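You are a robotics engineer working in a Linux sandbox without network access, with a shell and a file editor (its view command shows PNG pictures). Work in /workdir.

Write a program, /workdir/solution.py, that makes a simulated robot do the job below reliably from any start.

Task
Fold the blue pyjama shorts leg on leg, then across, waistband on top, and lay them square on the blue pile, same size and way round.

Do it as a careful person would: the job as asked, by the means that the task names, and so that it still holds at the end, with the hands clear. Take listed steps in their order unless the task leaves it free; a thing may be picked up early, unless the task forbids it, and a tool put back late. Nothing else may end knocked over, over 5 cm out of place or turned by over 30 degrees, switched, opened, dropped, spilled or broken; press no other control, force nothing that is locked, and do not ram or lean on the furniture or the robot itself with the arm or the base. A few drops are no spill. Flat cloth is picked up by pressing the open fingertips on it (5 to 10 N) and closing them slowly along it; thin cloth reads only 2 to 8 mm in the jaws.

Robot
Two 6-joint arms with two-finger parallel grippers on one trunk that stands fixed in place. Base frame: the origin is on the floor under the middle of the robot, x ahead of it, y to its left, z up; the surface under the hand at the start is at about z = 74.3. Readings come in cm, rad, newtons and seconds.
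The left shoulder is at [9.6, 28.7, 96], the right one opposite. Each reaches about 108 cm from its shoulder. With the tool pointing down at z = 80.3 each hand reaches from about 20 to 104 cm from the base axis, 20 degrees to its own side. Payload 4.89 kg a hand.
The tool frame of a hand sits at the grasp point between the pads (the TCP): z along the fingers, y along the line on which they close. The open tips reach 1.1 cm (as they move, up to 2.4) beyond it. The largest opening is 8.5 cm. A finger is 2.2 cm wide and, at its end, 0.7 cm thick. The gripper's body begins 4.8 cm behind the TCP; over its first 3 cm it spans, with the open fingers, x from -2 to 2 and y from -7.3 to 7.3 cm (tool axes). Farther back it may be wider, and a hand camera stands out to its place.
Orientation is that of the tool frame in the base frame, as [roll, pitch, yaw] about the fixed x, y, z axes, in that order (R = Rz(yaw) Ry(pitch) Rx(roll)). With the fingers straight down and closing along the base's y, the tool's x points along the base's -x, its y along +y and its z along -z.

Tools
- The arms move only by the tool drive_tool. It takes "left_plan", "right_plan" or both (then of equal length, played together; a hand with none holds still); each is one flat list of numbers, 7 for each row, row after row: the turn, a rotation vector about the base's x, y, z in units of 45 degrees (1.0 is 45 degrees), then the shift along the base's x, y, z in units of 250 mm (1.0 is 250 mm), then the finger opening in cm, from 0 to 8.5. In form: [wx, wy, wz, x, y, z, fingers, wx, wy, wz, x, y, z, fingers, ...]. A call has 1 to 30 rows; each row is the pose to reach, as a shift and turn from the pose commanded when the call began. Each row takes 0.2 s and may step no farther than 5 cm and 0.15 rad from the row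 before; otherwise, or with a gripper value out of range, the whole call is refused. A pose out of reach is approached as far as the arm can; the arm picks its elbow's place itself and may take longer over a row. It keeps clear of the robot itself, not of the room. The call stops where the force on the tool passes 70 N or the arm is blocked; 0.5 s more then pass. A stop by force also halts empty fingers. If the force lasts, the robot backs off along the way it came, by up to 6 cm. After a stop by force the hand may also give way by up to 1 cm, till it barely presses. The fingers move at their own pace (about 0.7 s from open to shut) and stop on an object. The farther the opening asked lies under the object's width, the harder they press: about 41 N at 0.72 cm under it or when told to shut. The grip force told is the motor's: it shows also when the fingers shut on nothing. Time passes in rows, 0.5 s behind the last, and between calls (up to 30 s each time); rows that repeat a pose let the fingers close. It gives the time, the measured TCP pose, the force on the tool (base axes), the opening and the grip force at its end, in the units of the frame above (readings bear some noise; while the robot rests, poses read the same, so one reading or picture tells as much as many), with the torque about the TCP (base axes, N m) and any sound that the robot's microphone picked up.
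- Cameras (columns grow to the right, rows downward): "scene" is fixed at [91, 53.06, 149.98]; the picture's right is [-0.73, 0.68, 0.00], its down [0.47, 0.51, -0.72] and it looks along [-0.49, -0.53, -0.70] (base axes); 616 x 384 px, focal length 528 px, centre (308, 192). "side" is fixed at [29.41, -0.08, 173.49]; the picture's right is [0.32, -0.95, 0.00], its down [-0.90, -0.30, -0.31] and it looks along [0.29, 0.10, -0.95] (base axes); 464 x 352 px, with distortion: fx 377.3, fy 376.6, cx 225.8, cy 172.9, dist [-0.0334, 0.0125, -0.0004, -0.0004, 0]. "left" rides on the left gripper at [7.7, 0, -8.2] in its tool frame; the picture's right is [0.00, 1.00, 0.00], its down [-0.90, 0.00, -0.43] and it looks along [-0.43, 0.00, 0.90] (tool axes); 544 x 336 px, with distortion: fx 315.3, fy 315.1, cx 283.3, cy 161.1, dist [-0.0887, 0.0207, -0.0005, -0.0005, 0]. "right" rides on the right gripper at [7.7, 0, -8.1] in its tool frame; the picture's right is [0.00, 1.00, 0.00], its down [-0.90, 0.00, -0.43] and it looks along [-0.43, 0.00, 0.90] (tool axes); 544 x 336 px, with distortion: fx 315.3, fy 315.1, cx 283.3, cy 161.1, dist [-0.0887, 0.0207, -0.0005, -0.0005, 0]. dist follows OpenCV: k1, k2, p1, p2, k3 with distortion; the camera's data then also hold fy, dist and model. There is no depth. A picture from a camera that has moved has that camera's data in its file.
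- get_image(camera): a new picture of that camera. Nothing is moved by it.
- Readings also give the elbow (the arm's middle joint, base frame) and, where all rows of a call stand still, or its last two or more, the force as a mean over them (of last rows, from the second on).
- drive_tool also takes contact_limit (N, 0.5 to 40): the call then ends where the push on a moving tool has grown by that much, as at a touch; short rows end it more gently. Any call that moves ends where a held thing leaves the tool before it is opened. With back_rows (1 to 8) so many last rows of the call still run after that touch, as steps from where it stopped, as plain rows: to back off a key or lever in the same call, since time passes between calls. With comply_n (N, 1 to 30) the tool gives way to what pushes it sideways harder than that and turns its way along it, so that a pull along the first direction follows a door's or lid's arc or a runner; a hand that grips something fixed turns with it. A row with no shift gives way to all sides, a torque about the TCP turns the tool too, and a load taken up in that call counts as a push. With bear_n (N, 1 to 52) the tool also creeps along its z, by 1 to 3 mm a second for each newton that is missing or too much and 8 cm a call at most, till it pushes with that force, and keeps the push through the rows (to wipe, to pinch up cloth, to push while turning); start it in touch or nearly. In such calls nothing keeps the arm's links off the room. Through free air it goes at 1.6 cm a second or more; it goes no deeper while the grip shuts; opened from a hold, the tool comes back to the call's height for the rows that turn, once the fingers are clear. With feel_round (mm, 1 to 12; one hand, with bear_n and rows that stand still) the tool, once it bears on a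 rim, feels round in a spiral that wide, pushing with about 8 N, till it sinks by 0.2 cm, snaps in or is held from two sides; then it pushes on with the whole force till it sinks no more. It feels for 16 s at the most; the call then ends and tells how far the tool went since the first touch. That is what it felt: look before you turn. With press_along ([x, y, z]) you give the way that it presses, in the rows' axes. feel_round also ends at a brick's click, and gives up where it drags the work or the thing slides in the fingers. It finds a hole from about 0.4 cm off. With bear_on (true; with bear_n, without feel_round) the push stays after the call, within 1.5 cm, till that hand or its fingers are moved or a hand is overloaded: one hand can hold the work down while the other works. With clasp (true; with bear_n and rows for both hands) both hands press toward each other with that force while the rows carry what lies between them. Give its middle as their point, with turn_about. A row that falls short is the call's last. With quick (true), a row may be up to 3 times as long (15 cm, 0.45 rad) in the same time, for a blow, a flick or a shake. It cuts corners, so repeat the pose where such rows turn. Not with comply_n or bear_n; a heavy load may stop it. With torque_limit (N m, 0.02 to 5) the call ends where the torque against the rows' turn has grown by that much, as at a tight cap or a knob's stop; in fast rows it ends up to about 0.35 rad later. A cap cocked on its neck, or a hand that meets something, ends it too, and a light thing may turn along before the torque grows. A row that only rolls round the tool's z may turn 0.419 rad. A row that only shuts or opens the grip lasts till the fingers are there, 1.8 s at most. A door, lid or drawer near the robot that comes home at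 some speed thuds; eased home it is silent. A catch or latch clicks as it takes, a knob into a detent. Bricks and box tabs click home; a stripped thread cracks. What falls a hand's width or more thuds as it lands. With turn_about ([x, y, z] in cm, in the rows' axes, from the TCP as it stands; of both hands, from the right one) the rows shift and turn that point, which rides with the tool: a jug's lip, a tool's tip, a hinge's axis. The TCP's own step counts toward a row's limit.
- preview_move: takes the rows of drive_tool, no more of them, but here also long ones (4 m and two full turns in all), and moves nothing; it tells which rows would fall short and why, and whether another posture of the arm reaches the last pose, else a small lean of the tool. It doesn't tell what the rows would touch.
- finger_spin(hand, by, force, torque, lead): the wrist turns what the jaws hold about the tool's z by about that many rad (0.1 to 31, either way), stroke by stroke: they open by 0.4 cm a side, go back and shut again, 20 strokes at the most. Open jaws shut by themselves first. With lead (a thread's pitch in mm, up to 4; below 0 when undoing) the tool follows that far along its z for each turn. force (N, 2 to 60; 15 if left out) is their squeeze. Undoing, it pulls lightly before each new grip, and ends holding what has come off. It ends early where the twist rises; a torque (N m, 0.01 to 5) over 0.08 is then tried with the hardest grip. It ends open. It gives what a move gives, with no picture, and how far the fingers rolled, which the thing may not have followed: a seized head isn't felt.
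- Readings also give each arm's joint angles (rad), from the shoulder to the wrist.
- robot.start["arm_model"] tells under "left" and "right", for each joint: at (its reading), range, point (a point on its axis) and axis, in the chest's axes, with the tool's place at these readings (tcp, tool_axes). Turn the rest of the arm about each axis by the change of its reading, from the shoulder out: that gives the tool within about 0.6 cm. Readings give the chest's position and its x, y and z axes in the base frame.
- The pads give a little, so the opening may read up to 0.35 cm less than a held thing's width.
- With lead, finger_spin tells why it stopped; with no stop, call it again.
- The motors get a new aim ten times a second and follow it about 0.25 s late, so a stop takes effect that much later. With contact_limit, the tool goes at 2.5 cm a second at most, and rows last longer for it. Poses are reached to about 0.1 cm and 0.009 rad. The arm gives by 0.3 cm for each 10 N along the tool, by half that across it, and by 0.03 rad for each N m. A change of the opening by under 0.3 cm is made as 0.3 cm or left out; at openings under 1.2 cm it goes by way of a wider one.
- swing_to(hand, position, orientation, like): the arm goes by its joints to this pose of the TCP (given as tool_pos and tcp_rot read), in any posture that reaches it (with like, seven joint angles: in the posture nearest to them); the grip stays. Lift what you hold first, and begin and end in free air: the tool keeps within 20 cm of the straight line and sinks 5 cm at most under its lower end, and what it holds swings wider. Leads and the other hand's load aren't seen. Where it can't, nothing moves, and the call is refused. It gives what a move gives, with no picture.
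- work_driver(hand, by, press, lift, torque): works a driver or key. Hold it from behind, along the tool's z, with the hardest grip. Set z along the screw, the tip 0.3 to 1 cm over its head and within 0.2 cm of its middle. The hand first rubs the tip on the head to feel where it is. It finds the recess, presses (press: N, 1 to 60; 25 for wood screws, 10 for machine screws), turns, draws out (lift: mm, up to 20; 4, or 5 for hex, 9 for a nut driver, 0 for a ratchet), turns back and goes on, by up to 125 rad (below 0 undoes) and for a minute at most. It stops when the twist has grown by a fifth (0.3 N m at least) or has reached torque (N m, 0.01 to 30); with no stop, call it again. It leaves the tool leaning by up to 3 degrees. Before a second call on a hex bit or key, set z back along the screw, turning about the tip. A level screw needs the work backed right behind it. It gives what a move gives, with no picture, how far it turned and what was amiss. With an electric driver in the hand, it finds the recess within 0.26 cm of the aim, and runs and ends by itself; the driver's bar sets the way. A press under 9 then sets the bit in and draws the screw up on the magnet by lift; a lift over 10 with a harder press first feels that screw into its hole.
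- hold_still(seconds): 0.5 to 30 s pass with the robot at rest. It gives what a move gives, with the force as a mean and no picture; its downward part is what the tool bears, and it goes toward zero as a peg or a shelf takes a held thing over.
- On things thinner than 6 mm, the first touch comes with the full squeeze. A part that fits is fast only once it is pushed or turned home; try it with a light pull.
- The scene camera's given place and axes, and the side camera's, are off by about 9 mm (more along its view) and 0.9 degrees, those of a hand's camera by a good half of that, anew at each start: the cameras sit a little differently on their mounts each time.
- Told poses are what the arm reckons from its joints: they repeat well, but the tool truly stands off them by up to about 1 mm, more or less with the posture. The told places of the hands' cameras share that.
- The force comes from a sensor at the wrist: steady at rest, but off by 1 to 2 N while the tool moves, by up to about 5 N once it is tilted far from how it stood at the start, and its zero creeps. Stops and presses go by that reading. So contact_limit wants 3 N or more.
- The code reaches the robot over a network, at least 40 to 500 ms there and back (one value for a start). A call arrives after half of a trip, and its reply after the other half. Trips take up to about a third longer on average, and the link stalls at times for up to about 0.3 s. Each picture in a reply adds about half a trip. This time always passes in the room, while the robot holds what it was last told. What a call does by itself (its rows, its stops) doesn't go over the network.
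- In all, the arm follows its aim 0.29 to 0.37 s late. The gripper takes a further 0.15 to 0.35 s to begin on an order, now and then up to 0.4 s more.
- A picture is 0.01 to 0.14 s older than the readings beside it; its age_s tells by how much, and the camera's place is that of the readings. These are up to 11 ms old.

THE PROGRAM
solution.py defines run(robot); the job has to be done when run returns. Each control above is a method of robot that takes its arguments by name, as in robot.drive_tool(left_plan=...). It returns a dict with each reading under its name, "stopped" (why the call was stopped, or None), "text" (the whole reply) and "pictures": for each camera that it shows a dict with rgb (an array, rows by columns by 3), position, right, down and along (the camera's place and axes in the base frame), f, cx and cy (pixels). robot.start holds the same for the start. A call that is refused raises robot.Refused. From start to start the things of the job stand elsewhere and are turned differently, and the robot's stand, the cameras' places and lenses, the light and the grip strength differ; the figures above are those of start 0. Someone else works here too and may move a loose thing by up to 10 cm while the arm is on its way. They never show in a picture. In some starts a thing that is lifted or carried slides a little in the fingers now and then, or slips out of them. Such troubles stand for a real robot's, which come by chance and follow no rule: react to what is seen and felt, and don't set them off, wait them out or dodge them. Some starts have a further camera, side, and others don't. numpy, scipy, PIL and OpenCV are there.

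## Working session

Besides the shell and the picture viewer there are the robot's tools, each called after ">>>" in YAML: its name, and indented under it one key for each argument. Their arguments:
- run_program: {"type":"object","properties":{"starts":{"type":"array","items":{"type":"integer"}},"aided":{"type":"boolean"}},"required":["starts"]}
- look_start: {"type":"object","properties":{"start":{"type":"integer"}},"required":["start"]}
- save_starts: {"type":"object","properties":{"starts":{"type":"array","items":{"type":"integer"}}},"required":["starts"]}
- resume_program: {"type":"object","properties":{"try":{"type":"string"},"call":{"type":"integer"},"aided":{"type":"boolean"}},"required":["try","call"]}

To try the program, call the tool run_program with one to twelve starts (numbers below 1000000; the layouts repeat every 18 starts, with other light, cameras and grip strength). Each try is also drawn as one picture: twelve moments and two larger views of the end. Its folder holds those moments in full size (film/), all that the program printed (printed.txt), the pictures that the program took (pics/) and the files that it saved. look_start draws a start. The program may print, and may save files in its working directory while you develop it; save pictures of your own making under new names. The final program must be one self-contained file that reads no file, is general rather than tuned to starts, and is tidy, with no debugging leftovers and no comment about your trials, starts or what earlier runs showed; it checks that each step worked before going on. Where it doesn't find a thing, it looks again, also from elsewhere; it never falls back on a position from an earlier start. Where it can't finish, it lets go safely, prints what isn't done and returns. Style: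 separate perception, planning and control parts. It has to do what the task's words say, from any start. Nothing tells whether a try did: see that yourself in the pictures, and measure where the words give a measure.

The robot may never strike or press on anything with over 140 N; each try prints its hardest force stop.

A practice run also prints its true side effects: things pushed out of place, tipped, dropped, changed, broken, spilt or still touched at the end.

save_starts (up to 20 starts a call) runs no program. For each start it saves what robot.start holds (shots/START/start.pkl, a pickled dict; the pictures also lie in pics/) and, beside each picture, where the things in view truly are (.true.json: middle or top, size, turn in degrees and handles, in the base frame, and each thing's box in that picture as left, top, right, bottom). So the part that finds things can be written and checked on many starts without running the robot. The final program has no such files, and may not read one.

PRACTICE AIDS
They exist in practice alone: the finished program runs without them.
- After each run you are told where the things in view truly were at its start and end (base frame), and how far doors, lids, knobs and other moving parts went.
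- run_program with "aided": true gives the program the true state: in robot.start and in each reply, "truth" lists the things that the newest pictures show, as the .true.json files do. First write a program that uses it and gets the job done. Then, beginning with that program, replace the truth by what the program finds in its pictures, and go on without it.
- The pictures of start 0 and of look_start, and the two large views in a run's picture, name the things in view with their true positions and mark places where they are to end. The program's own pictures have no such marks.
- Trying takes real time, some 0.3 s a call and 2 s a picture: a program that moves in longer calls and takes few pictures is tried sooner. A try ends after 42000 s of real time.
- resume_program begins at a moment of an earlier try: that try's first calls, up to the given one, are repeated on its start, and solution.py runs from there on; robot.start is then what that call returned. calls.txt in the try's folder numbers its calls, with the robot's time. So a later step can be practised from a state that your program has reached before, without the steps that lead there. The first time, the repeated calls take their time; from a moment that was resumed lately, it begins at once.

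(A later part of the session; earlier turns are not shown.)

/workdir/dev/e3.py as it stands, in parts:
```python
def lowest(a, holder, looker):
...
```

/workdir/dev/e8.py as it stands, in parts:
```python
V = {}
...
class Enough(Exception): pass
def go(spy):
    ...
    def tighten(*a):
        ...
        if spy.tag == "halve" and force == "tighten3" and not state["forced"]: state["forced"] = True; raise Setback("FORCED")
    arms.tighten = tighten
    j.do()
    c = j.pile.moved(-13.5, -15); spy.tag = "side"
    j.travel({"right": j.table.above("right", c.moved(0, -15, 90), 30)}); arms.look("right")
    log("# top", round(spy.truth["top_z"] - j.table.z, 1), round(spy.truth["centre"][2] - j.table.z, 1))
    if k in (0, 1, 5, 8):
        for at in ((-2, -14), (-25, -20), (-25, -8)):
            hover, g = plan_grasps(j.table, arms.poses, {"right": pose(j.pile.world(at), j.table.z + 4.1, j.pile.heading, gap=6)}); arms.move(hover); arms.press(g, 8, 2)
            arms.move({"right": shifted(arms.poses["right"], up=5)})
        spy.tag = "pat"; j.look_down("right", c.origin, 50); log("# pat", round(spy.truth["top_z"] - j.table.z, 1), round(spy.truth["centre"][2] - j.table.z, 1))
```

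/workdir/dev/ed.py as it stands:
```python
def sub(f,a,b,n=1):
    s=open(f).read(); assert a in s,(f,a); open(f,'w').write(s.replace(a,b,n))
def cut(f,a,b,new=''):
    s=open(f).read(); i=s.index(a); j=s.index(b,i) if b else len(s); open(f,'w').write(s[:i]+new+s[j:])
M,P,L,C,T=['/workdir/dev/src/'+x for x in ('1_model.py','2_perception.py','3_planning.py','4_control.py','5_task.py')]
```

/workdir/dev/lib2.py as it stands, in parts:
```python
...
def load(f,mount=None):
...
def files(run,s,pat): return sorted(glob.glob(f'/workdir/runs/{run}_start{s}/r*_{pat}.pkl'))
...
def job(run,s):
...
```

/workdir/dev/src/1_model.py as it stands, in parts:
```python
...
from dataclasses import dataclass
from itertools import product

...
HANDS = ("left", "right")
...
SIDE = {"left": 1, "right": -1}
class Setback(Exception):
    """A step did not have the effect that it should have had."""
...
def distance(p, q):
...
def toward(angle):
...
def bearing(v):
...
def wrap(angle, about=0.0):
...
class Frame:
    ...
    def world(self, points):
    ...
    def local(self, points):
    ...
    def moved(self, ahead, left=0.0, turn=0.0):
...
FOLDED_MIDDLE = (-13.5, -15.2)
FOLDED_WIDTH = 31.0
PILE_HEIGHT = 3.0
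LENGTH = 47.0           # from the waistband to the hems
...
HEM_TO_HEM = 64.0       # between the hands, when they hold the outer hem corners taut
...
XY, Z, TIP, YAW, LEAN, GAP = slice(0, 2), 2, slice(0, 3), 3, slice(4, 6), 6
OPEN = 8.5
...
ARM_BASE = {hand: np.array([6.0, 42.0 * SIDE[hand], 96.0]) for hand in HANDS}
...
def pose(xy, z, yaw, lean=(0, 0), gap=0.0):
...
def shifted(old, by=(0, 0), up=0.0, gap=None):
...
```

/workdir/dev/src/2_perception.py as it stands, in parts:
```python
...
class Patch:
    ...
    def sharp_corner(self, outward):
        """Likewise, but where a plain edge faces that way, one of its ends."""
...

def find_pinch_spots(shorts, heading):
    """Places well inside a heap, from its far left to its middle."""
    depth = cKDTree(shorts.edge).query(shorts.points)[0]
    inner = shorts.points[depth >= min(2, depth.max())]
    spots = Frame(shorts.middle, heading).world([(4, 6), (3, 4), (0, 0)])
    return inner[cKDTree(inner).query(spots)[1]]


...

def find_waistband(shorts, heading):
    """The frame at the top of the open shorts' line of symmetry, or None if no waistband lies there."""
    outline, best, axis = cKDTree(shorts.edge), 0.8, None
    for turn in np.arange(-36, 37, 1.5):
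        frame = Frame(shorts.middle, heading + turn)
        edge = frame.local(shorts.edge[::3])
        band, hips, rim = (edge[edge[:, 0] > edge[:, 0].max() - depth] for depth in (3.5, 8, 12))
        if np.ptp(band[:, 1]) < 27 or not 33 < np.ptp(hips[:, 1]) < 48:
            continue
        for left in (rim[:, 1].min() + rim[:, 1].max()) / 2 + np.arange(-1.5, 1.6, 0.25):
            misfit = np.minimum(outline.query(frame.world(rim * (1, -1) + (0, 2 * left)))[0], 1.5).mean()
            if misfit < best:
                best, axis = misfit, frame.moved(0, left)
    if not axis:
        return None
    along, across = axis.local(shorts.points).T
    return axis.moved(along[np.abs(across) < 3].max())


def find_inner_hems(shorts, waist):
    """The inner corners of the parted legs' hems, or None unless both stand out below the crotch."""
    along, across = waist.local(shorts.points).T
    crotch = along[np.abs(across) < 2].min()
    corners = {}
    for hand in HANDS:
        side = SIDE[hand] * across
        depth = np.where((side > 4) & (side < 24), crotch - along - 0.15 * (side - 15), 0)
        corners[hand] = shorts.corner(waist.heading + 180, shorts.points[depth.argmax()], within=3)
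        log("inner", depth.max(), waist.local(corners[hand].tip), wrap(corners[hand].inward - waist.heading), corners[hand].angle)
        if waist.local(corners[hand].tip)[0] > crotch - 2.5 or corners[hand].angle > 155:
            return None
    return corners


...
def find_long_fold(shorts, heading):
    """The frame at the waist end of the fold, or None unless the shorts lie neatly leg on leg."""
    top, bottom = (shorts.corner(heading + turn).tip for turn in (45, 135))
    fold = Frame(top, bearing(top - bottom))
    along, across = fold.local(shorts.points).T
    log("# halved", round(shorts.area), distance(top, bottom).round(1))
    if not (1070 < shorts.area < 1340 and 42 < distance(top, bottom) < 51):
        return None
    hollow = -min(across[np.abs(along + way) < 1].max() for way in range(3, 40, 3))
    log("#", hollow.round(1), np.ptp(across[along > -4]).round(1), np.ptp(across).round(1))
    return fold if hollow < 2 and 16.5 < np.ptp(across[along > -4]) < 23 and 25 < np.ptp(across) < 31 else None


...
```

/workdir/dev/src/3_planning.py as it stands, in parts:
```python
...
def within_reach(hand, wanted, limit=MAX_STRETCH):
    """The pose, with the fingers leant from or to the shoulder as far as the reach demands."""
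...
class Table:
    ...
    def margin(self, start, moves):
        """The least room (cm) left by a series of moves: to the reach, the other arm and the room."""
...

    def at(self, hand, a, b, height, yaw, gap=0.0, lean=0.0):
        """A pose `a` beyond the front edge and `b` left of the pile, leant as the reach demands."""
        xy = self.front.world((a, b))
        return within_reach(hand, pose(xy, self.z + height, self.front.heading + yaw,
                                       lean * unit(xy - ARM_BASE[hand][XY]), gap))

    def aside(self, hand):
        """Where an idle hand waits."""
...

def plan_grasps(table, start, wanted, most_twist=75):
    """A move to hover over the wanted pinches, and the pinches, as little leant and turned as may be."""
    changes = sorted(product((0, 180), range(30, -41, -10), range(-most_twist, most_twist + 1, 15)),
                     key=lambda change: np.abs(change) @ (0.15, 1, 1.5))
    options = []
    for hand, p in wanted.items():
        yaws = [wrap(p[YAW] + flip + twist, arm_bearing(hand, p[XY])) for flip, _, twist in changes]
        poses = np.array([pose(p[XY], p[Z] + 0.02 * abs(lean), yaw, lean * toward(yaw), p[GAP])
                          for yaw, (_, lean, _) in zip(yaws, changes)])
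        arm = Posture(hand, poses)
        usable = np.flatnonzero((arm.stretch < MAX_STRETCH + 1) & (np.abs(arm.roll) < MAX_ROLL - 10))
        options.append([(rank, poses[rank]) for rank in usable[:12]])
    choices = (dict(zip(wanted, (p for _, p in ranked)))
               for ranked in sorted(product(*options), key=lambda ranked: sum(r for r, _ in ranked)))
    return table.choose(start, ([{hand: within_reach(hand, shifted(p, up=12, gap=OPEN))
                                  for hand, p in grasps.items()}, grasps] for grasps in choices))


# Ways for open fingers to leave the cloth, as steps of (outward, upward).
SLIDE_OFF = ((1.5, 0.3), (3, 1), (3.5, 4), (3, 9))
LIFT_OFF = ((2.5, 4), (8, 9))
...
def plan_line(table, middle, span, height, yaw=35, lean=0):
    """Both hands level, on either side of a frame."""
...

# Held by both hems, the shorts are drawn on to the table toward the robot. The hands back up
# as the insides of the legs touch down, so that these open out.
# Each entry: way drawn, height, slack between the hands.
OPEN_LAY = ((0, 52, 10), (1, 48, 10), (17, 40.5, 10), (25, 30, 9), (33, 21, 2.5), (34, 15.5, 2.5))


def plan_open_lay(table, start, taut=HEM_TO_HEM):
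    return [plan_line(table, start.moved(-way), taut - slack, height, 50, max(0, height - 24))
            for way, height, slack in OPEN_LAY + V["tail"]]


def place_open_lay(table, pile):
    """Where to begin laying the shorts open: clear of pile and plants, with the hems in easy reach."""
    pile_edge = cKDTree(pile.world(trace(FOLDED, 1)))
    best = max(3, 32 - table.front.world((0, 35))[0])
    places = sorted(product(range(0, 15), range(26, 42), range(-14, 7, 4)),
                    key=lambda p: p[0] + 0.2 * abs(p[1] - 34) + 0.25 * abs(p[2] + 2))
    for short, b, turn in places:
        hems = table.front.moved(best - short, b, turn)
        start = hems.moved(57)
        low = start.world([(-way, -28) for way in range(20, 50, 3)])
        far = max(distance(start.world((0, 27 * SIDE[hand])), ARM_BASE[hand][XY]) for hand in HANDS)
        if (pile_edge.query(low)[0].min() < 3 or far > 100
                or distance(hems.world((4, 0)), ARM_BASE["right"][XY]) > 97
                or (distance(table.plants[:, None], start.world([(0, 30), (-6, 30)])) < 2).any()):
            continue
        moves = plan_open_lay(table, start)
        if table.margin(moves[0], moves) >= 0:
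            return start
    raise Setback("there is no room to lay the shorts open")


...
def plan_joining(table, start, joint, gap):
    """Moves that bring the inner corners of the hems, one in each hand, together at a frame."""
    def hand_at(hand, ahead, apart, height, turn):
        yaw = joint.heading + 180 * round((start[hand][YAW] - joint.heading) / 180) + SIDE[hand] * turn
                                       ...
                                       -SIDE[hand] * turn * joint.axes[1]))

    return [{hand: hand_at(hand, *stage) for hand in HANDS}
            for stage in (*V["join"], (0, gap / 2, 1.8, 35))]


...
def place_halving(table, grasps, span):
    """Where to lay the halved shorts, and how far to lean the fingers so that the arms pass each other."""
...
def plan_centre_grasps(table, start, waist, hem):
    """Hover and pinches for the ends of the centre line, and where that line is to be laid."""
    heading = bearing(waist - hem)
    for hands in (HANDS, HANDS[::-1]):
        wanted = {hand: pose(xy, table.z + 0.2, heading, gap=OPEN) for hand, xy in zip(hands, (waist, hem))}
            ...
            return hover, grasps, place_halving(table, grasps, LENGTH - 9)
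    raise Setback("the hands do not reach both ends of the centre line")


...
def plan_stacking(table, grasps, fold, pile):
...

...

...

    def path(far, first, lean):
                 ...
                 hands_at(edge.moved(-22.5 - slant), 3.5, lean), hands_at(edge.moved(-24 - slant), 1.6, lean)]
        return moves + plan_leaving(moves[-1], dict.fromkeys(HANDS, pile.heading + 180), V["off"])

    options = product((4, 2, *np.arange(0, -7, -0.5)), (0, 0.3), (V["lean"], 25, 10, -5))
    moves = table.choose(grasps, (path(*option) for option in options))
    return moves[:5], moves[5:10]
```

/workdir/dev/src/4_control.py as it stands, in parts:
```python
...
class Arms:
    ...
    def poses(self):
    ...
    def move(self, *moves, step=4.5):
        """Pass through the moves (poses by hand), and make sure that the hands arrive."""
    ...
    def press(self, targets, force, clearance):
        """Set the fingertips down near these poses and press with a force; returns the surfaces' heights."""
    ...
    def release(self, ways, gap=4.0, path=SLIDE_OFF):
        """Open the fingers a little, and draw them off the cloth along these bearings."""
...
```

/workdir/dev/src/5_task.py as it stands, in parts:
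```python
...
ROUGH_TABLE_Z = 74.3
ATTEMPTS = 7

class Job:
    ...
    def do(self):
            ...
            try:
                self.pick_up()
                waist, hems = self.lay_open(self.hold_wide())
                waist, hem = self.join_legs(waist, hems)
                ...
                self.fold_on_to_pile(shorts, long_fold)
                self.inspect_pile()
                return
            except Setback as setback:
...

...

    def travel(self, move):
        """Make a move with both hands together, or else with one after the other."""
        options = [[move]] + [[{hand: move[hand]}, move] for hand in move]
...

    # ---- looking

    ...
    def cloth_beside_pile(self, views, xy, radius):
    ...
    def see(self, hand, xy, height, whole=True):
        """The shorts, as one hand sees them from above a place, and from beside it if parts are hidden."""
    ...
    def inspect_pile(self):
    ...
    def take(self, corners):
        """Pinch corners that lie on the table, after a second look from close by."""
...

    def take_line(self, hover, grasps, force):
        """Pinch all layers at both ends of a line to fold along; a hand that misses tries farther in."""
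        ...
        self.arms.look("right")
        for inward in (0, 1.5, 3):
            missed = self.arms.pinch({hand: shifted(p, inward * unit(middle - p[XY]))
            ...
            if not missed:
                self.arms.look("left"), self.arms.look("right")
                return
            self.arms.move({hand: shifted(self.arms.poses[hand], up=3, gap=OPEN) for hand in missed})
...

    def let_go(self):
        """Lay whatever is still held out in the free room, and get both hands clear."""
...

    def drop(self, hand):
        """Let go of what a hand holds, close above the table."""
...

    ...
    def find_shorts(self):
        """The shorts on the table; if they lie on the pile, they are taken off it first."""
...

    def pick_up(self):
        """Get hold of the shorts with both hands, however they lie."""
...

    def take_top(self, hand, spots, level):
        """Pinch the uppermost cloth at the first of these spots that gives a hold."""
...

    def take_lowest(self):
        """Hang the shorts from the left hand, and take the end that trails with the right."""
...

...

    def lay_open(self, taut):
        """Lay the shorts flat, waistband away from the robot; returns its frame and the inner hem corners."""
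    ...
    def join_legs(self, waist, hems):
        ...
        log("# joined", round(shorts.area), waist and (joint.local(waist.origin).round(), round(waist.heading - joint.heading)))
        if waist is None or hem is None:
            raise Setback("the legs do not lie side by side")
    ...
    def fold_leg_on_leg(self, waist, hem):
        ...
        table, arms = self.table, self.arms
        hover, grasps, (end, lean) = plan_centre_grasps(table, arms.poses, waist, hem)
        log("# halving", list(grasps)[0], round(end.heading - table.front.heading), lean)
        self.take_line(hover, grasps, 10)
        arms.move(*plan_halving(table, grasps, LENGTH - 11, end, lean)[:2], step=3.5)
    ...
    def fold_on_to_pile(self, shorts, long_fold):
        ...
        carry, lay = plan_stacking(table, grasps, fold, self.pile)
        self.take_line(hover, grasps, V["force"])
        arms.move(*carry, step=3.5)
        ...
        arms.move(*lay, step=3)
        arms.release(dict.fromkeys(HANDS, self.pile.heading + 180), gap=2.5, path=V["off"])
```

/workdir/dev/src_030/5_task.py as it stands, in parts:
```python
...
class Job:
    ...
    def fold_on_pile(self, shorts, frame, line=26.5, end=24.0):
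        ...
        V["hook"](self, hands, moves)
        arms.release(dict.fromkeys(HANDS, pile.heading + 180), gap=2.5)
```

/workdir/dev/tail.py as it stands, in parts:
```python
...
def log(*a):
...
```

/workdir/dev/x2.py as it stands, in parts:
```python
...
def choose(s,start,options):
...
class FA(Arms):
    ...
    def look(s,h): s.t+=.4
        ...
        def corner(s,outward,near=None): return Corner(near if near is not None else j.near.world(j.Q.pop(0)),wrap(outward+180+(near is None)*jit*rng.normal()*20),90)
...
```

View /workdir/dev/m.jpg

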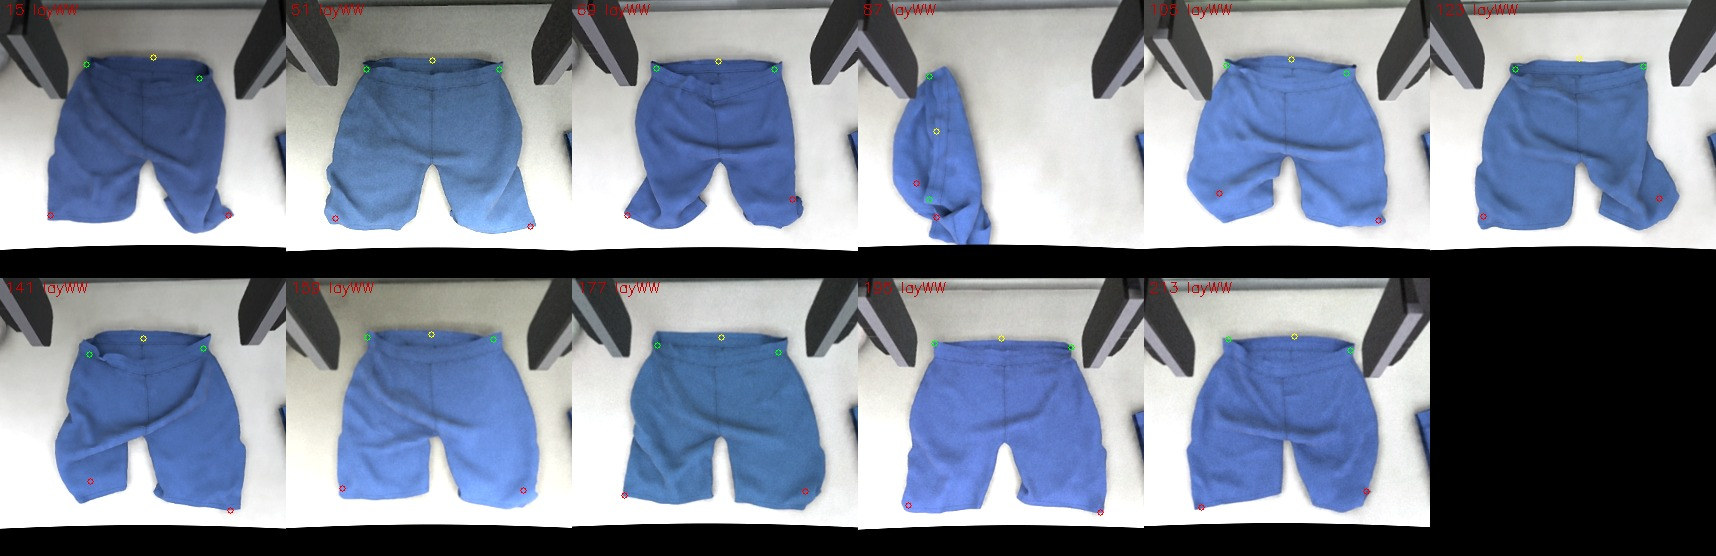

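```bash
cd /workdir/dev; for r in 030 031; do python lg.py $r | sed -E 's/[0-9]+:[lr][^ ]* //g' | cut -c1-330; done
```

```text
0 t=175 v0 span40 span63 # open 1397 [-7.31  1.19] # [[-33.0, 15.0], [-33.0, -16.0]] # joined 2037 [-1.47  1.97] [-1.31 -1.57] <halve <plan_grasps  the arms have no room for the next move
1 t=105 v10 <lay_open <hold_wide <move <check_grips  there is no cloth in the left hand
2 t=230 v1 span43 span64 # open 1465 [-8.24  1.05] # [[-35.0, 13.0], [-34.0, -16.0]] # joined 2047 [-1.91  2.28] [-1.1  -2.49] <halve  the centre line was missed
4 t=246 v2 span41 span62 # open 1415 [-9.85  1.29] # [[-35.0, 13.0], [-32.0, -16.0]] # joined 1652 [-2.8   2.46] [-1.59 -2.43] # ahead (0, 4, 60) span38 # halved 1156 7.0 [-45.59 -30.55] [4.  0.4] # ahead [ 3.67 -3.74] # Q [-6.4 -9.2 -1.4 -0.3 -0.6] [ 22.5 -33.1]
6 t=136 v3 span42 span64 <lay_open  the arms have no room for the next move
7 t=282 v4 span40 span56 span48 span50 span55 <lay_open <hold_wide  the shorts would not spread
12 t=137 v5 span43 span64 <lay_open  the arms have no room for the next move
13 t=244 v6 span44 span59 # open 1630 [-2.35  1.08] # [[-38.0, 14.0], [-36.0, -19.0]] # joined 1823 [-2.84  1.67] [-1.59 -2.63] # ahead (0, 2, 20) span38 # halved 1199 4.5 [-46.93 -29.55] [2.4  1.36] # ahead [ 3.94 -2.58] # Q [ -6.2 -11.   -0.8  -0.2  -1.2] [-0.  -0.1]
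14 t=245 v7 span43 span63 # open 1336 [-8.42  1.06] # [[-30.0, 16.0], [-31.0, -15.0]] # joined 1973 [-1.73  2.29] [-1.76 -2.75] # ahead (0, 2, 20) span39 # halved 1197 3.0 [-47.36 -29.83] [2.49 1.22] # ahead [ 3.98 -2.39] # Q [ -7.  -13.1  -0.5  -0.8  -0.7] [-0. -0.]
15 t=155 v11 span43 span62 # open 1358 [-8.38  1.03] # [[-32.0, 16.0], [-31.0, -17.0]] # joined 1523 [-2.03  2.9 ] [-1.39 -1.3 ] <join_legs  the legs would not lie side by side
16 t=300 v8 span42 span62 # open 1397 [-8.79  1.17] # [[-34.0, 14.0], [-29.0, -19.0]] # joined 1394 [-1.81  2.18] [-1.61 -1.35] # ahead (0, 4, 60) span35 # halved 1056 7.0 [-44.68 -30.78] [4.34 0.18] # ahead [ 3.96 -6.75] # Q [-9.3 -5.1 -3.6  2.  -1.3] [-0.1 -0.1]
17 t=278 v9 span43 span63 # open 1419 [-8.46  1.47] # [[-32.0, 17.0], [-34.0, -15.0]] # joined 1918 [-2.6   2.84] [-2.25 -2.75] # ahead (0, 2, 40) span37 # halved 1168 4.5 [-47.11 -30.16] [2.03 0.78] # ahead [-8.14 -3.4 ] # Q [-11.4 -18.7  -3.6  -6.2  -5.9] [ 0.  -0.1] # F14 [-11.1 -16.1  -2.4  -4.1  -5. ] [ 0.  -0.1] # F20 [-11
17 t=12
```

```bash
cd /workdir/dev; python - <<'E'
from lib2 import *
for s in (1,8):
    j=job('032',s)
    for tag in ('side','pat'):
        r=pickle.load(open(files('032',s,'right_'+tag)[0],'rb'))
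        for t in r['truth']:
            if 'own_corners' in t: print(s,tag,round(t['top_z']-j.table.z,1),[np.r_[j.pile.local(np.array(c[:2])),c[2]-j.table.z].round(1).tolist() for c in t['own_corners']+t['corners']])
            else: print(t['centre'],t.get('yaw'))
E
grep -E "^(14[6-9]|15[0-9]|16[0-9]) " ../runs/032_start1/log.txt | cut -c1-150
```

```text
1 side 7.9 [[-7.1, -29.8, 5.6], [-10.7, -28.8, 3.2], [-2.1, -18.2, 7.6], [-0.3, -17.5, 4.1], [-7.1, -29.8, 5.6], [-0.4, -1.1, 4.6], [-26.1, -1.6, 4.7], [-26.7, -28.4, 5.5]]
[58.9, -31.0, 76.9] -112.0
[58.8, -29.5, 75.2] -115.0
1 pat 6.8 [[-7.1, -29.8, 5.7], [-10.7, -28.8, 3.2], [-1.6, -18.8, 5.4], [-0.3, -18.1, 3.3], [-7.1, -29.8, 5.7], [-0.4, -1.1, 4.6], [-26.3, -1.6, 4.1], [-27.0, -28.4, 4.7]]
[58.9, -31.0, 76.9] -112.0
[58.8, -29.5, 75.2] -115.0
8 side 7.1 [[-6.9, -26.3, 3.2], [-9.6, -28.7, 3.9], [-0.6, -18.5, 6.2], [-0.3, -17.7, 3.9], [-27.1, -27.3, 3.9], [-6.0, -27.3, 3.5], [-0.0, -0.7, 4.3], [-25.9, -0.0, 4.9]]
[76.3, -35.8, 76.5] -78.0
[74.4, -36.0, 74.9] -80.0
[107.8, -57.9, 79.4] -96.0
8 pat 6.2 [[-6.9, -26.3, 3.2], [-9.6, -28.7, 3.9], [-0.5, -19.3, 4.7], [-0.3, -18.3, 3.2], [-27.1, -27.4, 3.4], [-6.0, -27.3, 3.5], [-0.0, -0.7, 4.3], [-26.9, -0.8, 5.1]]
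[76.3, -35.8, 76.5] -78.0
[74.4, -36.0, 74.9] -80.0
147 t=308 side:move n=12 | r [ 70.69 -34.05  91.7 ] F[-0.5 -0.4  0.3] w8.53 g0.1 
148 t=309 side:press/move n=3 | r [ 70.68 -34.16  82.56] F[ 0.  -0.1  0.7] w6.05 g0.1 
149 t=311 side:press/move n=3 | r [ 70.67 -34.1   80.63] F[-0.3  0.2  1.9] w6.05 g0.5 
150 t=312 side:press/move n=1 | r [ 70.66 -34.11  80.34] F[-0.4 -0.4  1.4] w6.05 g0.0 
151 t=313 side:press/move n=1 | r [ 70.69 -34.12  80.17] F[-0.8 -0.5  3.3] w6.05 g0.3 
152 t=314 side:press/move n=1 | r [ 70.67 -34.12  80.12] F[-1.2 -0.3  6. ] w6.05 g0.6 
153 t=315 side:press/move n=1 | r [ 70.68 -34.1   80.1 ] F[-1.6 -0.3  7.1] w6.05 g1.2 
154 t=317 side:move n=2 | r [ 70.67 -34.13  84.79] F[-0.1 -0.3  0.1] w6.05 g0.2 
155 t=319 side:move n=6 | r [ 47.11 -31.04  91.71] F[-0.1 -0.3  0.1] w8.53 g0.1 
156 t=320 side:press/move n=3 | r [ 47.11 -31.03  82.56] F[-0.4 -0.6  0.5] w6.05 g0.1 
157 t=322 side:press/move n=3 | r [ 47.08 -31.04  80.64] F[ 0.4 -0.4  1.8] w6.05 g0.1 
158 t=323 side:press/move n=1 | r [ 47.1  -31.05  80.45] F[ 0.8 -0.8  4.3] w6.05 g0.8 
159 t=324 side:press/move n=1 | r [ 47.11 -31.05  80.36] F[ 0.1 -0.9  7. ] w6.05 g0.6 
160 t=326 side:move n=2 | r [ 47.09 -31.05  85.14] F[ 0.  -0.4 -0.2] w6.05 g0.0 
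161 t=328 side:move n=4 | r [ 51.6  -19.93  91.81] F[-0.3 -0.5 -0.2] w8.53 g0.0 
162 t=329 side:press/move n=3 | r [ 51.65 -19.92  82.55] F[-0.1 -0.4  0.2] w6.05 g0.1 
163 t=331 side:press/move n=3 | r [ 51.65 -19.93  80.67] F[-0.3 -1.4  4.5] w6.05 g0.7 
164 t=332 side:press/move n=1 | r [ 51.66 -19.95  80.6 ] F[-0.3 -1.2  5. ] w6.05 g0.7 
165 t=333 side:press/move n=1 | r [ 51.65 -19.95  80.51] F[-0.5 -0.9  6.3] w6.05 g1.0 
166 t=334 side:move n=2 | r [ 51.63 -19.95  85.3 ] F[-0.1 -0.6 -0.1] w6.05 g0.0 
167 t=337 pat:look_down/travel/move n=8 | l [ 43.77  46.65 102.72] F[-1.  -0.1  0. ] w8.48 g0.0 | r [ 54.27 -30.48 115.92] F[-0.3 -0.6 -0.5] w8.53 g0.
```

```bash
cd /workdir/dev; cp -r src src_032; cat > x.py <<'E'
from ed import *
# ---- perception
cut(P,'def find_pinch_spots','def find_waistband','''def find_pinch_spots(shorts, offset):
    """Places well inside a heap, from one side of it to its middle."""
    depth = cKDTree(shorts.edge).query(shorts.points)[0]
    inner = shorts.points[depth >= min(2, depth.max())]
    return inner[cKDTree(inner).query(shorts.middle + np.outer((1, 0.7, 0), offset))[1]]


def find_wide_corners(shorts, heading):
    """Two corners of shorts that lie stretched along a diagonal: the apex ahead, and the end far from it."""
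    corners = {hand: shorts.corner(heading + 100 * SIDE[hand]) for hand in HANDS}
    apex = shorts.sharp_corner(heading)
    corners[min(HANDS, key=lambda hand: distance(corners[hand].tip, apex.tip))] = apex
    return corners


def find_outer_hems(shorts, heading):
    return {hand: shorts.corner(heading + 125 * SIDE[hand]) for hand in HANDS}


def find_waist_corners(shorts, waist):
    return {hand: shorts.corner(waist.heading + 35 * SIDE[hand], waist.world((0, 18 * SIDE[hand])), within=7)
            for hand in HANDS}


''')
sub(P,"25 < np.ptp(across) < 31 else","25 < np.ptp(across) < 30 else")
sub(P,"hollow < 2 and","hollow < 1.5 and")
# ---- planning
cut(L,'def plan_grasps','    changes = sorted','''def grasp_options(wanted, most_twist):
    """Pairs of a hover and the pinches under it, those first that are least leant and turned."""
''')
cut(L,'        options.append([(rank','# Ways for open','''        options.append([(rank, poses[rank]) for rank in usable[:14]])
    for ranked in sorted(product(*options), key=lambda ranked: sum(rank for rank, _ in ranked)):
        grasps = {hand: p for hand, (_, p) in zip(wanted, ranked)}
        yield [{hand: within_reach(hand, shifted(p, up=12, gap=OPEN)) for hand, p in grasps.items()}, grasps]


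def plan_grasps(table, start, wanted, most_twist=75):
    return table.choose(start, grasp_options(wanted, most_twist))


''')
sub(L,'''OPEN_LAY = ((0, 52, 10), (1, 48, 10), (17, 40.5, 10), (25, 30, 9), (33, 21, 2.5), (34, 15.5, 2.5))
''','''OPEN_LAY = ((0, 52, 10), (1, 48, 10), (17, 40.5, 10), (25, 30, 9), (33, 21, 2.5),
            (34, 15.5, 2.5), (28, 9, 2.5), (26, 5.5, 2.5), (32, 4.5, 4))
''')
cut(L,'def plan_open_lay','def place_open_lay','''def beyond_reach(start):
    """How far the beginning of the open lay is out of the arms' reach."""
    return max(distance(start.world((0, 27 * SIDE[hand])), ARM_BASE[hand][XY]) for hand in HANDS) - 100.5


def plan_open_lay(table, start, taut=HEM_TO_HEM):
    return [plan_line(table, start.moved(-max(way, 1.2 * beyond_reach(start))), taut - slack, height,
                      50, max(0, height - 24)) for way, height, slack in OPEN_LAY]


''')
sub(L,'''        far = max(distance(start.world((0, 27 * SIDE[hand])), ARM_BASE[hand][XY]) for hand in HANDS)
''','')
sub(L,'or far > 100\n','or beyond_reach(start) > 4\n')
sub(L,'''(*V["join"], (0, gap / 2, 1.8, 35))''','''((16, 14, 14, 10), (6, 9, 12, 25), (1, 5, 7, 32), (0, gap / 2, 1.8, 35))''')
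cut(L,'    for hands in (HANDS, HANDS[::-1]):','    raise Setback("the hands do not reach','''    for most_twist, hands in product((0, 15), (HANDS, HANDS[::-1])):
        wanted = {hand: pose(xy, table.z + 0.2, heading, gap=OPEN) for hand, xy in zip(hands, (waist, hem))}
        options = (moves for moves in grasp_options(wanted, most_twist) if table.margin(moves[0], moves) >= 0)
        for hover, grasps in islice(options, 4):
            with suppress(Setback):
                return table.route(start, hover), grasps, place_halving(table, grasps, LENGTH - 9)
''')
sub(L,'"""Hover and pinches for the ends of the centre line,','"""The way to the ends of the centre line, the pinches there,')
sub(L,'''    def at(self, hand, a, b''','''    def route(self, start, move):
        """The move, made with both hands together, or else with one after the other."""
        return self.choose(start, [[move], *([{hand: move[hand]}, move] for hand in move)])

    def at(self, hand, a, b''')
sub(L,', V["off"])',')'); sub(L,'V["lean"]','35')
sub(L,'''    return moves[:5], moves[5:10]
''','''    return moves[:5], moves[5:10]


# Where folded shorts tend to stand up, in the pile's frame: waistband, hems and cross fold.
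PATS = ((-2, -14), (-11, -24.5), (-25, -21), (-25, -8))
''')
sub(M,'from itertools import product','from itertools import islice, product'); sub(M,'FOLDED_WIDTH = 31.0','FOLDED_WIDTH = 31.5')
# ---- task
cut(T,'        """Make a move with both hands together','    # ---- looking','''        self.arms.move(*self.table.route(self.arms.poses, move))

''')
sub(T,'''                self.pick_up()
''','''                self.pick_up(attempt)
''')
cut(T,'    def take_line','        for inward in','''    def take_line(self, grasps, force):
        """Pinch all layers at both ends of a line to fold along; a hand that misses tries farther in."""
        middle = np.mean([p[XY] for p in grasps.values()], axis=0)
''')
sub(T,'''                self.arms.look("left"), self.arms.look("right")
''','')
sub(T,'''        hover, grasps, (end, lean) = plan''','''        approach, grasps, (end, lean) = plan''')
sub(T,'''        self.take_line(hover, grasps, 10)''','''        arms.move(*approach)
        self.take_line(grasps, 10)''')
sub(T,'''        self.take_line(hover, grasps, V["force"])''','''        arms.move(hover)
        self.take_line(grasps, 14)''')
sub(T,''', gap=2.5, path=V["off"])
''',''', gap=2.5)

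    def pat_flat(self):
        table, arms = self.table, self.arms
        self.travel({"left": table.aside("left")})
        for spot in self.pile.world(PATS):
            with suppress(Setback):
                wanted = {"right": pose(spot, table.z + PILE_HEIGHT + 0.7, self.pile.heading, gap=6)}
                hover, pat = plan_grasps(table, arms.poses, wanted)
                arms.move(hover)
                arms.press(pat, 7, clearance=2.4)
            arms.move({"right": shifted(arms.poses["right"], up=5)})
''')
sub(T,'''                self.inspect_pile()
''','''                self.pat_flat()
                self.inspect_pile()
''')
cut(T,'    def pick_up','    def take_top','''    def pick_up(self, attempt):
        """Get hold of the shorts with both hands, however they lie."""
        shorts, heading = self.find_shorts(), self.near.heading
        waist = shorts.area > 800 and find_waistband(shorts, heading)
        log("# pick", round(shorts.area), bool(waist), np.ptp(self.near.local(shorts.edge)[:, 1]).round())
        if waist:
            self.take(find_waist_corners(shorts, waist))
            self.take(find_outer_hems(self.lay_out_legs(), heading))
        elif np.ptp(self.near.local(shorts.edge)[:, 1]) > HEM_TO_HEM - 9:
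            self.take(find_wide_corners(shorts, heading))
        else:
            offset, trail = HANGS[(attempt - 1) % len(HANGS)]
            self.take_top("left", find_pinch_spots(shorts, offset @ self.near.axes), 0)
            self.take_trailing_end(trail)

''')
cut(T,'    def take_lowest','    def lay_open','''    def take_trailing_end(self, trail):
        """Hang the shorts from the left hand, draw them on to the table, and take their end with the right."""
        table = self.table
        a, b = table.front.local(self.near.world((12, -8)))
        first, *moves = ({"left": table.at("left", a, b + left, height, yaw)} for left, height, yaw in trail)
        self.travel({**first, "right": table.at("right", a, -24, 25, 0, OPEN)})
        self.go(*moves, step=3.5)
        shorts = self.see("right", table.front.world((a, b)), 38, whole=False)
        self.take({"right": shorts.sharp_corner(table.front.heading - 90)})

    def take_lowest_corner(self, span):
        """Draw the shorts on to the table with both hands, and move the left to the corner that hung lowest."""
        table, near = self.table, self.near
        self.go(plan_line(table, near, span, 48), plan_line(table, near.moved(27), span, 20), step=4)
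        self.drop("left")
        shorts = self.see("left", near.world((10, 0)), 44, whole=False)
        self.take({"left": shorts.sharp_corner(near.heading + 180)})

    def hold_wide(self):
        """Change from corner to corner until the hands hold two that lie far apart; returns how far."""
        table, arms, near = self.table, self.arms, self.near
        for changing in (*HANDS, *HANDS, None):
            self.go(plan_line(table, near, np.clip(arms.span - 1, 22, 54), 48))
            arms.tighten(HEM_TO_HEM + 4, 1)
            log("span", arms.span)
            if arms.span > HEM_TO_HEM - 7:
                return min(arms.span + 0.5, HEM_TO_HEM)
            if changing == "left":
                self.take_lowest_corner(min(arms.span, 55))
            elif changing == "right":
                self.go(plan_line(table, near, min(arms.span, 34), 58))
                arms.release({"right": near.heading - 90}, gap=OPEN, path=LIFT_OFF)
                self.take_trailing_end(LONG_TRAIL)
        raise Setback("the shorts would not spread")

    def lay_out_legs(self):
        """Hang the shorts by both ends of the waistband, and lay them with the legs toward the robot."""
        table, arms = self.table, self.arms
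        end = place_open_lay(table, self.pile).moved(-3)
        self.go(plan_line(table, end.moved(-20), min(arms.span, 34), 50),
                plan_line(table, end.moved(-50), min(arms.span, 34), 51))
        arms.tighten(40, 0.5)
        self.go(plan_line(table, end.moved(-30), arms.span, 36), plan_line(table, end, arms.span, 4), step=3.5)
        arms.release({hand: end.heading + 90 * SIDE[hand] for hand in HANDS})
        return self.see("left", end.world((-29, 0)), 62)

''')
sub(L,'''# Held by both hems, the shorts are drawn''','''# Ways to draw cloth that hangs from the left hand on to the table, as steps of (leftward, height, yaw).
SHORT_TRAIL = ((-10, 60, 0), (-5, 42, 0), (38, 17, -30))
LONG_TRAIL = ((-16, 66, 0), (44, 24, -30))
# Where to pinch a heap, from its middle (ahead, left), and the way that suits it. Attempts take them in turn.
HANGS = (((4, 6), SHORT_TRAIL), ((0, -9), LONG_TRAIL), ((-14, -5), LONG_TRAIL), ((14, 0), LONG_TRAIL))

# Held by both hems, the shorts are drawn''')
sub(T,'''        if waist is None or hem is None:''','''        if waist is None or hem is None or shorts.area < 1500 or abs(wrap(waist.heading - joint.heading)) > 20:''')
sub(T,'ATTEMPTS = 7','ATTEMPTS = 9')
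E
python x.py; cat > src/6_run.py <<'E'


def run(robot):
    job = Job(robot)
    try:
        job.do()
    except Setback as setback:
        print(f"Not done: the shorts do not lie folded on the pile, because {setback}.")
        job.give_up()
    else:
        print("Done: the shorts lie folded on the pile.")
E
cat > t12.py <<'E'
from lib2 import *
import lib2; lib2.log=lambda *a:None
for run in ('030','032'):
  for d in sorted(glob.glob(f'/workdir/runs/{run}_*'),key=lambda d:int(d.split('start')[1].split('_')[0])):
    s=d.split('start')[1]; j=job(run,s); o=[]
    for f in files(run,s,'left_pick'):
        v=load(f); p=j.cloth_beside_pile([v],v.eye[:2],70)
        if p: p=p[0]; o.append((os.path.basename(f)[1:4],round(p.area),bool(find_waistband(p,j.table.front.heading)),round(np.ptp(j.table.front.local(p.edge)[:,1]))))
    print(run,s,*o)
E
python t12.py
```

```text
030 0
030 1
030 2
030 4
030 6
030 7
030 12
030 13
030 14
030 15
030 16
030 17
032 0 ('036', 522, False, 27) ('129', 1133, False, 32) ('131', 719, False, 29) ('133', 1159, False, 32) ('172', 578, False, 28) ('272', 681, False, 23) ('274', 433, False, 22) ('276', 677, False, 23) ('343', 1004, False, 62) ('345', 329, False, 26)
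032 1 ('036', 519, False, 26)
032 3 ('037', 522, False, 27) ('069', 666, False, 32) ('071', 195, False, 20) ('073', 699, False, 34) ('128', 663, False, 26) ('130', 299, False, 24) ('132', 660, False, 26) ('222', 978, False, 27) ('224', 434, False, 24) ('226', 1058, False, 27) ('298', 659, False, 26)
032 5 ('037', 514, False, 27) ('128', 1129, False, 35) ('130', 562, False, 30) ('132', 1213, False, 35) ('201', 732, False, 25) ('296', 492, False, 26) ('385', 608, False, 30)
032 6 ('037', 513, False, 27) ('125', 955, False, 31) ('127', 794, False, 29) ('129', 1163, False, 32) ('180', 1182, True, 65) ('182', 920, True, 65) ('184', 1163, True, 65) ('186', 238, False, 20) ('209', 884, False, 64) ('257', 911, True, 67) ('259', 407, False, 29)
032 8 ('037', 516, False, 26)
032 9 ('037', 522, False, 27) ('147', 26, False, 5) ('167', 637, False, 24) ('169', 344, False, 17) ('171', 658, False, 24) ('204', 523, False, 22) ('304', 662, False, 25)
032 10 ('036', 515, False, 27) ('126', 683, False, 25) ('128', 395, False, 21) ('130', 718, False, 26) ('160', 623, False, 25) ('266', 912, False, 59) ('269', 193, False, 16) ('292', 1194, False, 59) ('294', 534, False, 29)
032 11 ('037', 519, False, 27) ('154', 33, False, 4) ('173', 735, False, 22) ('175', 377, False, 20) ('177', 741, False, 22) ('282', 694, False, 27) ('284', 323, False, 24) ('286', 759, False, 26) ('288', 732, False, 27) ('376', 1244, True, 62) ('378', 307, False, 21) ('402', 1057, False, 62) ('404', 260, False, 23)
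032 12 ('036', 515, False, 28)
032 16 ('037', 513, False, 27)
032 17 ('036', 522, False, 27)
```

```bash
cd /workdir/dev; cat > x.py <<'E'
from ed import *
cut(P,'        edge = frame.local(shorts.edge[::3])','        for left in (rim','''        edge = frame.local(shorts.edge[::3])
        edge = edge[np.abs(edge[:, 1]) < 25]
        band, rim = (edge[edge[:, 0] > edge[:, 0].max() - depth] for depth in (3.5, deep))
        if not 27 < np.ptp(band[:, 1]) < 43:
            continue
''')
sub(P,'def find_waistband(shorts, heading):','def find_waistband(shorts, heading, deep=12):')
sub(T,'find_waistband(shorts, heading)\n        log("# pick"','find_waistband(shorts, heading, deep=5)\n        log("# pick"')
sub(T,'''    def drop(self, hand):''','''    def give_up(self):
        with suppress(Setback):
            self.let_go()
        self.arms.holding.clear()
        with suppress(Setback):
            self.arms.move({hand: shifted(p, gap=OPEN) for hand, p in self.arms.poses.items()})

    def drop(self, hand):''')
E
python x.py; sed -i 's/\[1-5\]/[1-5]/' lib2.py; cat > t12.py <<'E'
from lib2 import *
import lib2; lib2.log=lambda *a:None
n=0
for run in ('030','032'):
  for d in sorted(glob.glob(f'/workdir/runs/{run}_*'),key=lambda d:int(d.split('start')[1].split('_')[0])):
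    s=d.split('start')[1]; j=job(run,s); o=[]
    for f in sorted(sum((files(run,s,'left_'+t) for t in ('pick','open','join')),[])):
        v=load(f); p=j.cloth_beside_pile([v],v.eye[:2],70); T=[t for t in v.r.get('truth') or [] if 'own_corners' in t]
        if not p or p[0].area<800 or not T: continue
        p=p[0]; W=np.array(T[0]['own_corners'])[2:,:2]; L=j.table.front.local(W); true=abs(L[0,1]-L[1,1])>27 and L[:,0].max()>j.table.front.local(p.edge)[:,0].max()-4
        r=[find_waistband(p,j.table.front.heading,k) for k in (12,5)]; e=[x and (round(float(x.local(W.mean(0))[1]),1),round(wrap(2*(x.heading-bearing(W[0]-W[1])-90))/2)) for x in r]; n+=1
        c=r[1] and [round(float(distance(W,c.tip).min()),1) for c in find_waist_corners(p,r[1]).values()]
        if any(bool(x)!=true for x in r) or (e[0] and (abs(e[0][0])>1 or abs(e[0][1])>4)) or (c and max(c)>3): print(run,s,os.path.basename(f),round(p.area),p.whole,true,e,c)
print(n)
E
python t12.py
```

```text
030 4 r064_left_open.pkl 1129 False False [(11.6, 46), (16.9, 49)] [4.3, 42.8]
030 6 r068_left_open.pkl 1103 False False [(18.7, -34), (18.7, -34)] [11.0, 37.5]
030 7 r097_left_open.pkl 943 False False [None, (-14.2, 80)] [35.5, 17.9]
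030 7 r131_left_open.pkl 886 False False [(2.1, 16), (2.1, 16)] [20.1, 28.9]
030 14 r066_left_open.pkl 1154 False False [(18.6, -25), (20.4, -22)] [10.6, 39.7]
030 15 r063_left_open.pkl 1029 False False [(18.2, -34), (21.3, -29)] [10.5, 39.0]
030 16 r097_left_join.pkl 1395 True True [(-1.4, 3), (-0.2, 2)] [0.6, 0.7]
030 17 r064_left_open.pkl 1158 False False [(18.7, -43), (18.7, -43)] [10.0, 36.9]
032 0 r101_left_join.pkl 1913 False True [None, None] None
032 1 r083_left_open.pkl 1481 False True [(0.2, 2), (2.6, 0)] [3.4, 1.0]
032 1 r103_left_join.pkl 1916 False True [(-1.7, 1), (-1.3, 2)] [0.8, 2.8]
032 3 r196_left_join.pkl 1343 True True [(0.5, 5), (-2.5, 9)] [1.0, 1.7]
032 6 r204_left_open.pkl 880 True True [(-1.9, 9), (0.8, 12)] [0.9, 8.3]
032 6 r209_left_pick.pkl 884 True True [(-1.9, 9), (-1.5, 9)] [0.9, 8.2]
032 6 r252_left_open.pkl 908 True True [(-3.1, 19), (-1.5, 23)] [0.7, 15.5]
032 6 r257_left_pick.pkl 911 True True [(-3.3, 19), (-1.4, 23)] [0.6, 15.5]
032 10 r102_left_join.pkl 1823 False True [None, None] None
032 10 r261_left_open.pkl 907 True False [None, (5.6, 51)] [1.0, 24.0]
032 10 r266_left_pick.pkl 912 True False [None, (5.5, 51)] [1.2, 24.0]
032 10 r287_left_open.pkl 1185 True True [(-1.2, 0), (-0.7, 0)] [1.2, 0.5]
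032 10 r292_left_pick.pkl 1194 True True [(-1.4, 0), (-0.6, 0)] [1.4, 0.4]
032 10 r312_left_open.pkl 988 True True [(-1.2, 2), (-1.0, 0)] [1.4, 0.3]
032 11 r397_left_open.pkl 1055 True True [(0.1, -2), (-2.1, -2)] [11.0, 1.0]
032 11 r402_left_pick.pkl 1057 True True [(-0.1, 0), (-2.0, 0)] [11.0, 1.0]
032 11 r423_left_open.pkl 972 True True [(-1.8, 3), (2.4, 0)] [1.3, 8.5]
99
```

```bash
cd /workdir/dev; cat > x.py <<'E'
from ed import *
old=open('src_032/2_perception.py').read()
cut(P,'def find_waistband','def find_inner_hems',old[old.index('def find_waistband'):old.index('def find_inner_hems')])
cut(P,'def find_waist_corners','def find_waistband','''def find_waist_corners(shorts, heading):
    """The ends of a straight edge ahead that is as long as the waistband, or None."""
    outline = cKDTree(shorts.edge)
    for turn in (0, 15, -15, 30, -30):
        near = shorts.middle + 15 * toward(heading + turn)
        corners = {hand: shorts.corner(heading + turn + 22 * SIDE[hand], near, within=26) for hand in HANDS}
        left, right = corners.values()
        if (33 < distance(left.tip, right.tip) < 42 and max(left.angle, right.angle) < 145
                and outline.query(np.linspace(left.tip, right.tip))[0].max() < 3):
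            return corners
    return None


''')
sub(T,'find_waistband(shorts, heading, deep=5)','find_waist_corners(shorts, heading)')
sub(T,'self.take(find_waist_corners(shorts, waist))','self.take(waist)')
E
python x.py; python - <<'E'
s=open('t12.py').read(); i=s.index('        r=[find'); s=s[:i]+'''        r=find_waist_corners(p,j.table.front.heading); n+=1
        c=r and [round(float(distance(W,c.tip).min()),1) for c in r.values()]
        if bool(r)!=true or (c and max(c)>3): print(run,s,os.path.basename(f),round(p.area),p.whole,true,c)
print(n)
'''; open('t12.py','w').write(s)
E
python t12.py
```

```text
030 0 r064_left_open.pkl 1107 False False [7.4, 40.3]
030 2 r064_left_open.pkl 1166 False False [8.2, 42.0]
030 4 r064_left_open.pkl 1129 False False [4.3, 41.9]
030 7 r097_left_open.pkl 943 False False [35.4, 17.9]
030 13 r063_left_open.pkl 1051 False False [5.4, 38.5]
030 14 r066_left_open.pkl 1154 False False [10.6, 35.3]
030 16 r065_left_open.pkl 1000 False False [3.7, 37.9]
032 0 r101_left_join.pkl 1913 False True None
032 1 r083_left_open.pkl 1481 False True None
032 1 r103_left_join.pkl 1916 False True None
032 6 r184_left_pick.pkl 1163 False True None
032 6 r204_left_open.pkl 880 True True [1.0, 8.3]
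032 6 r209_left_pick.pkl 884 True True [0.9, 8.2]
032 6 r252_left_open.pkl 908 True True None
032 6 r257_left_pick.pkl 911 True True None
032 10 r102_left_join.pkl 1823 False True None
032 11 r423_left_open.pkl 972 True True [1.3, 6.6]
99
```

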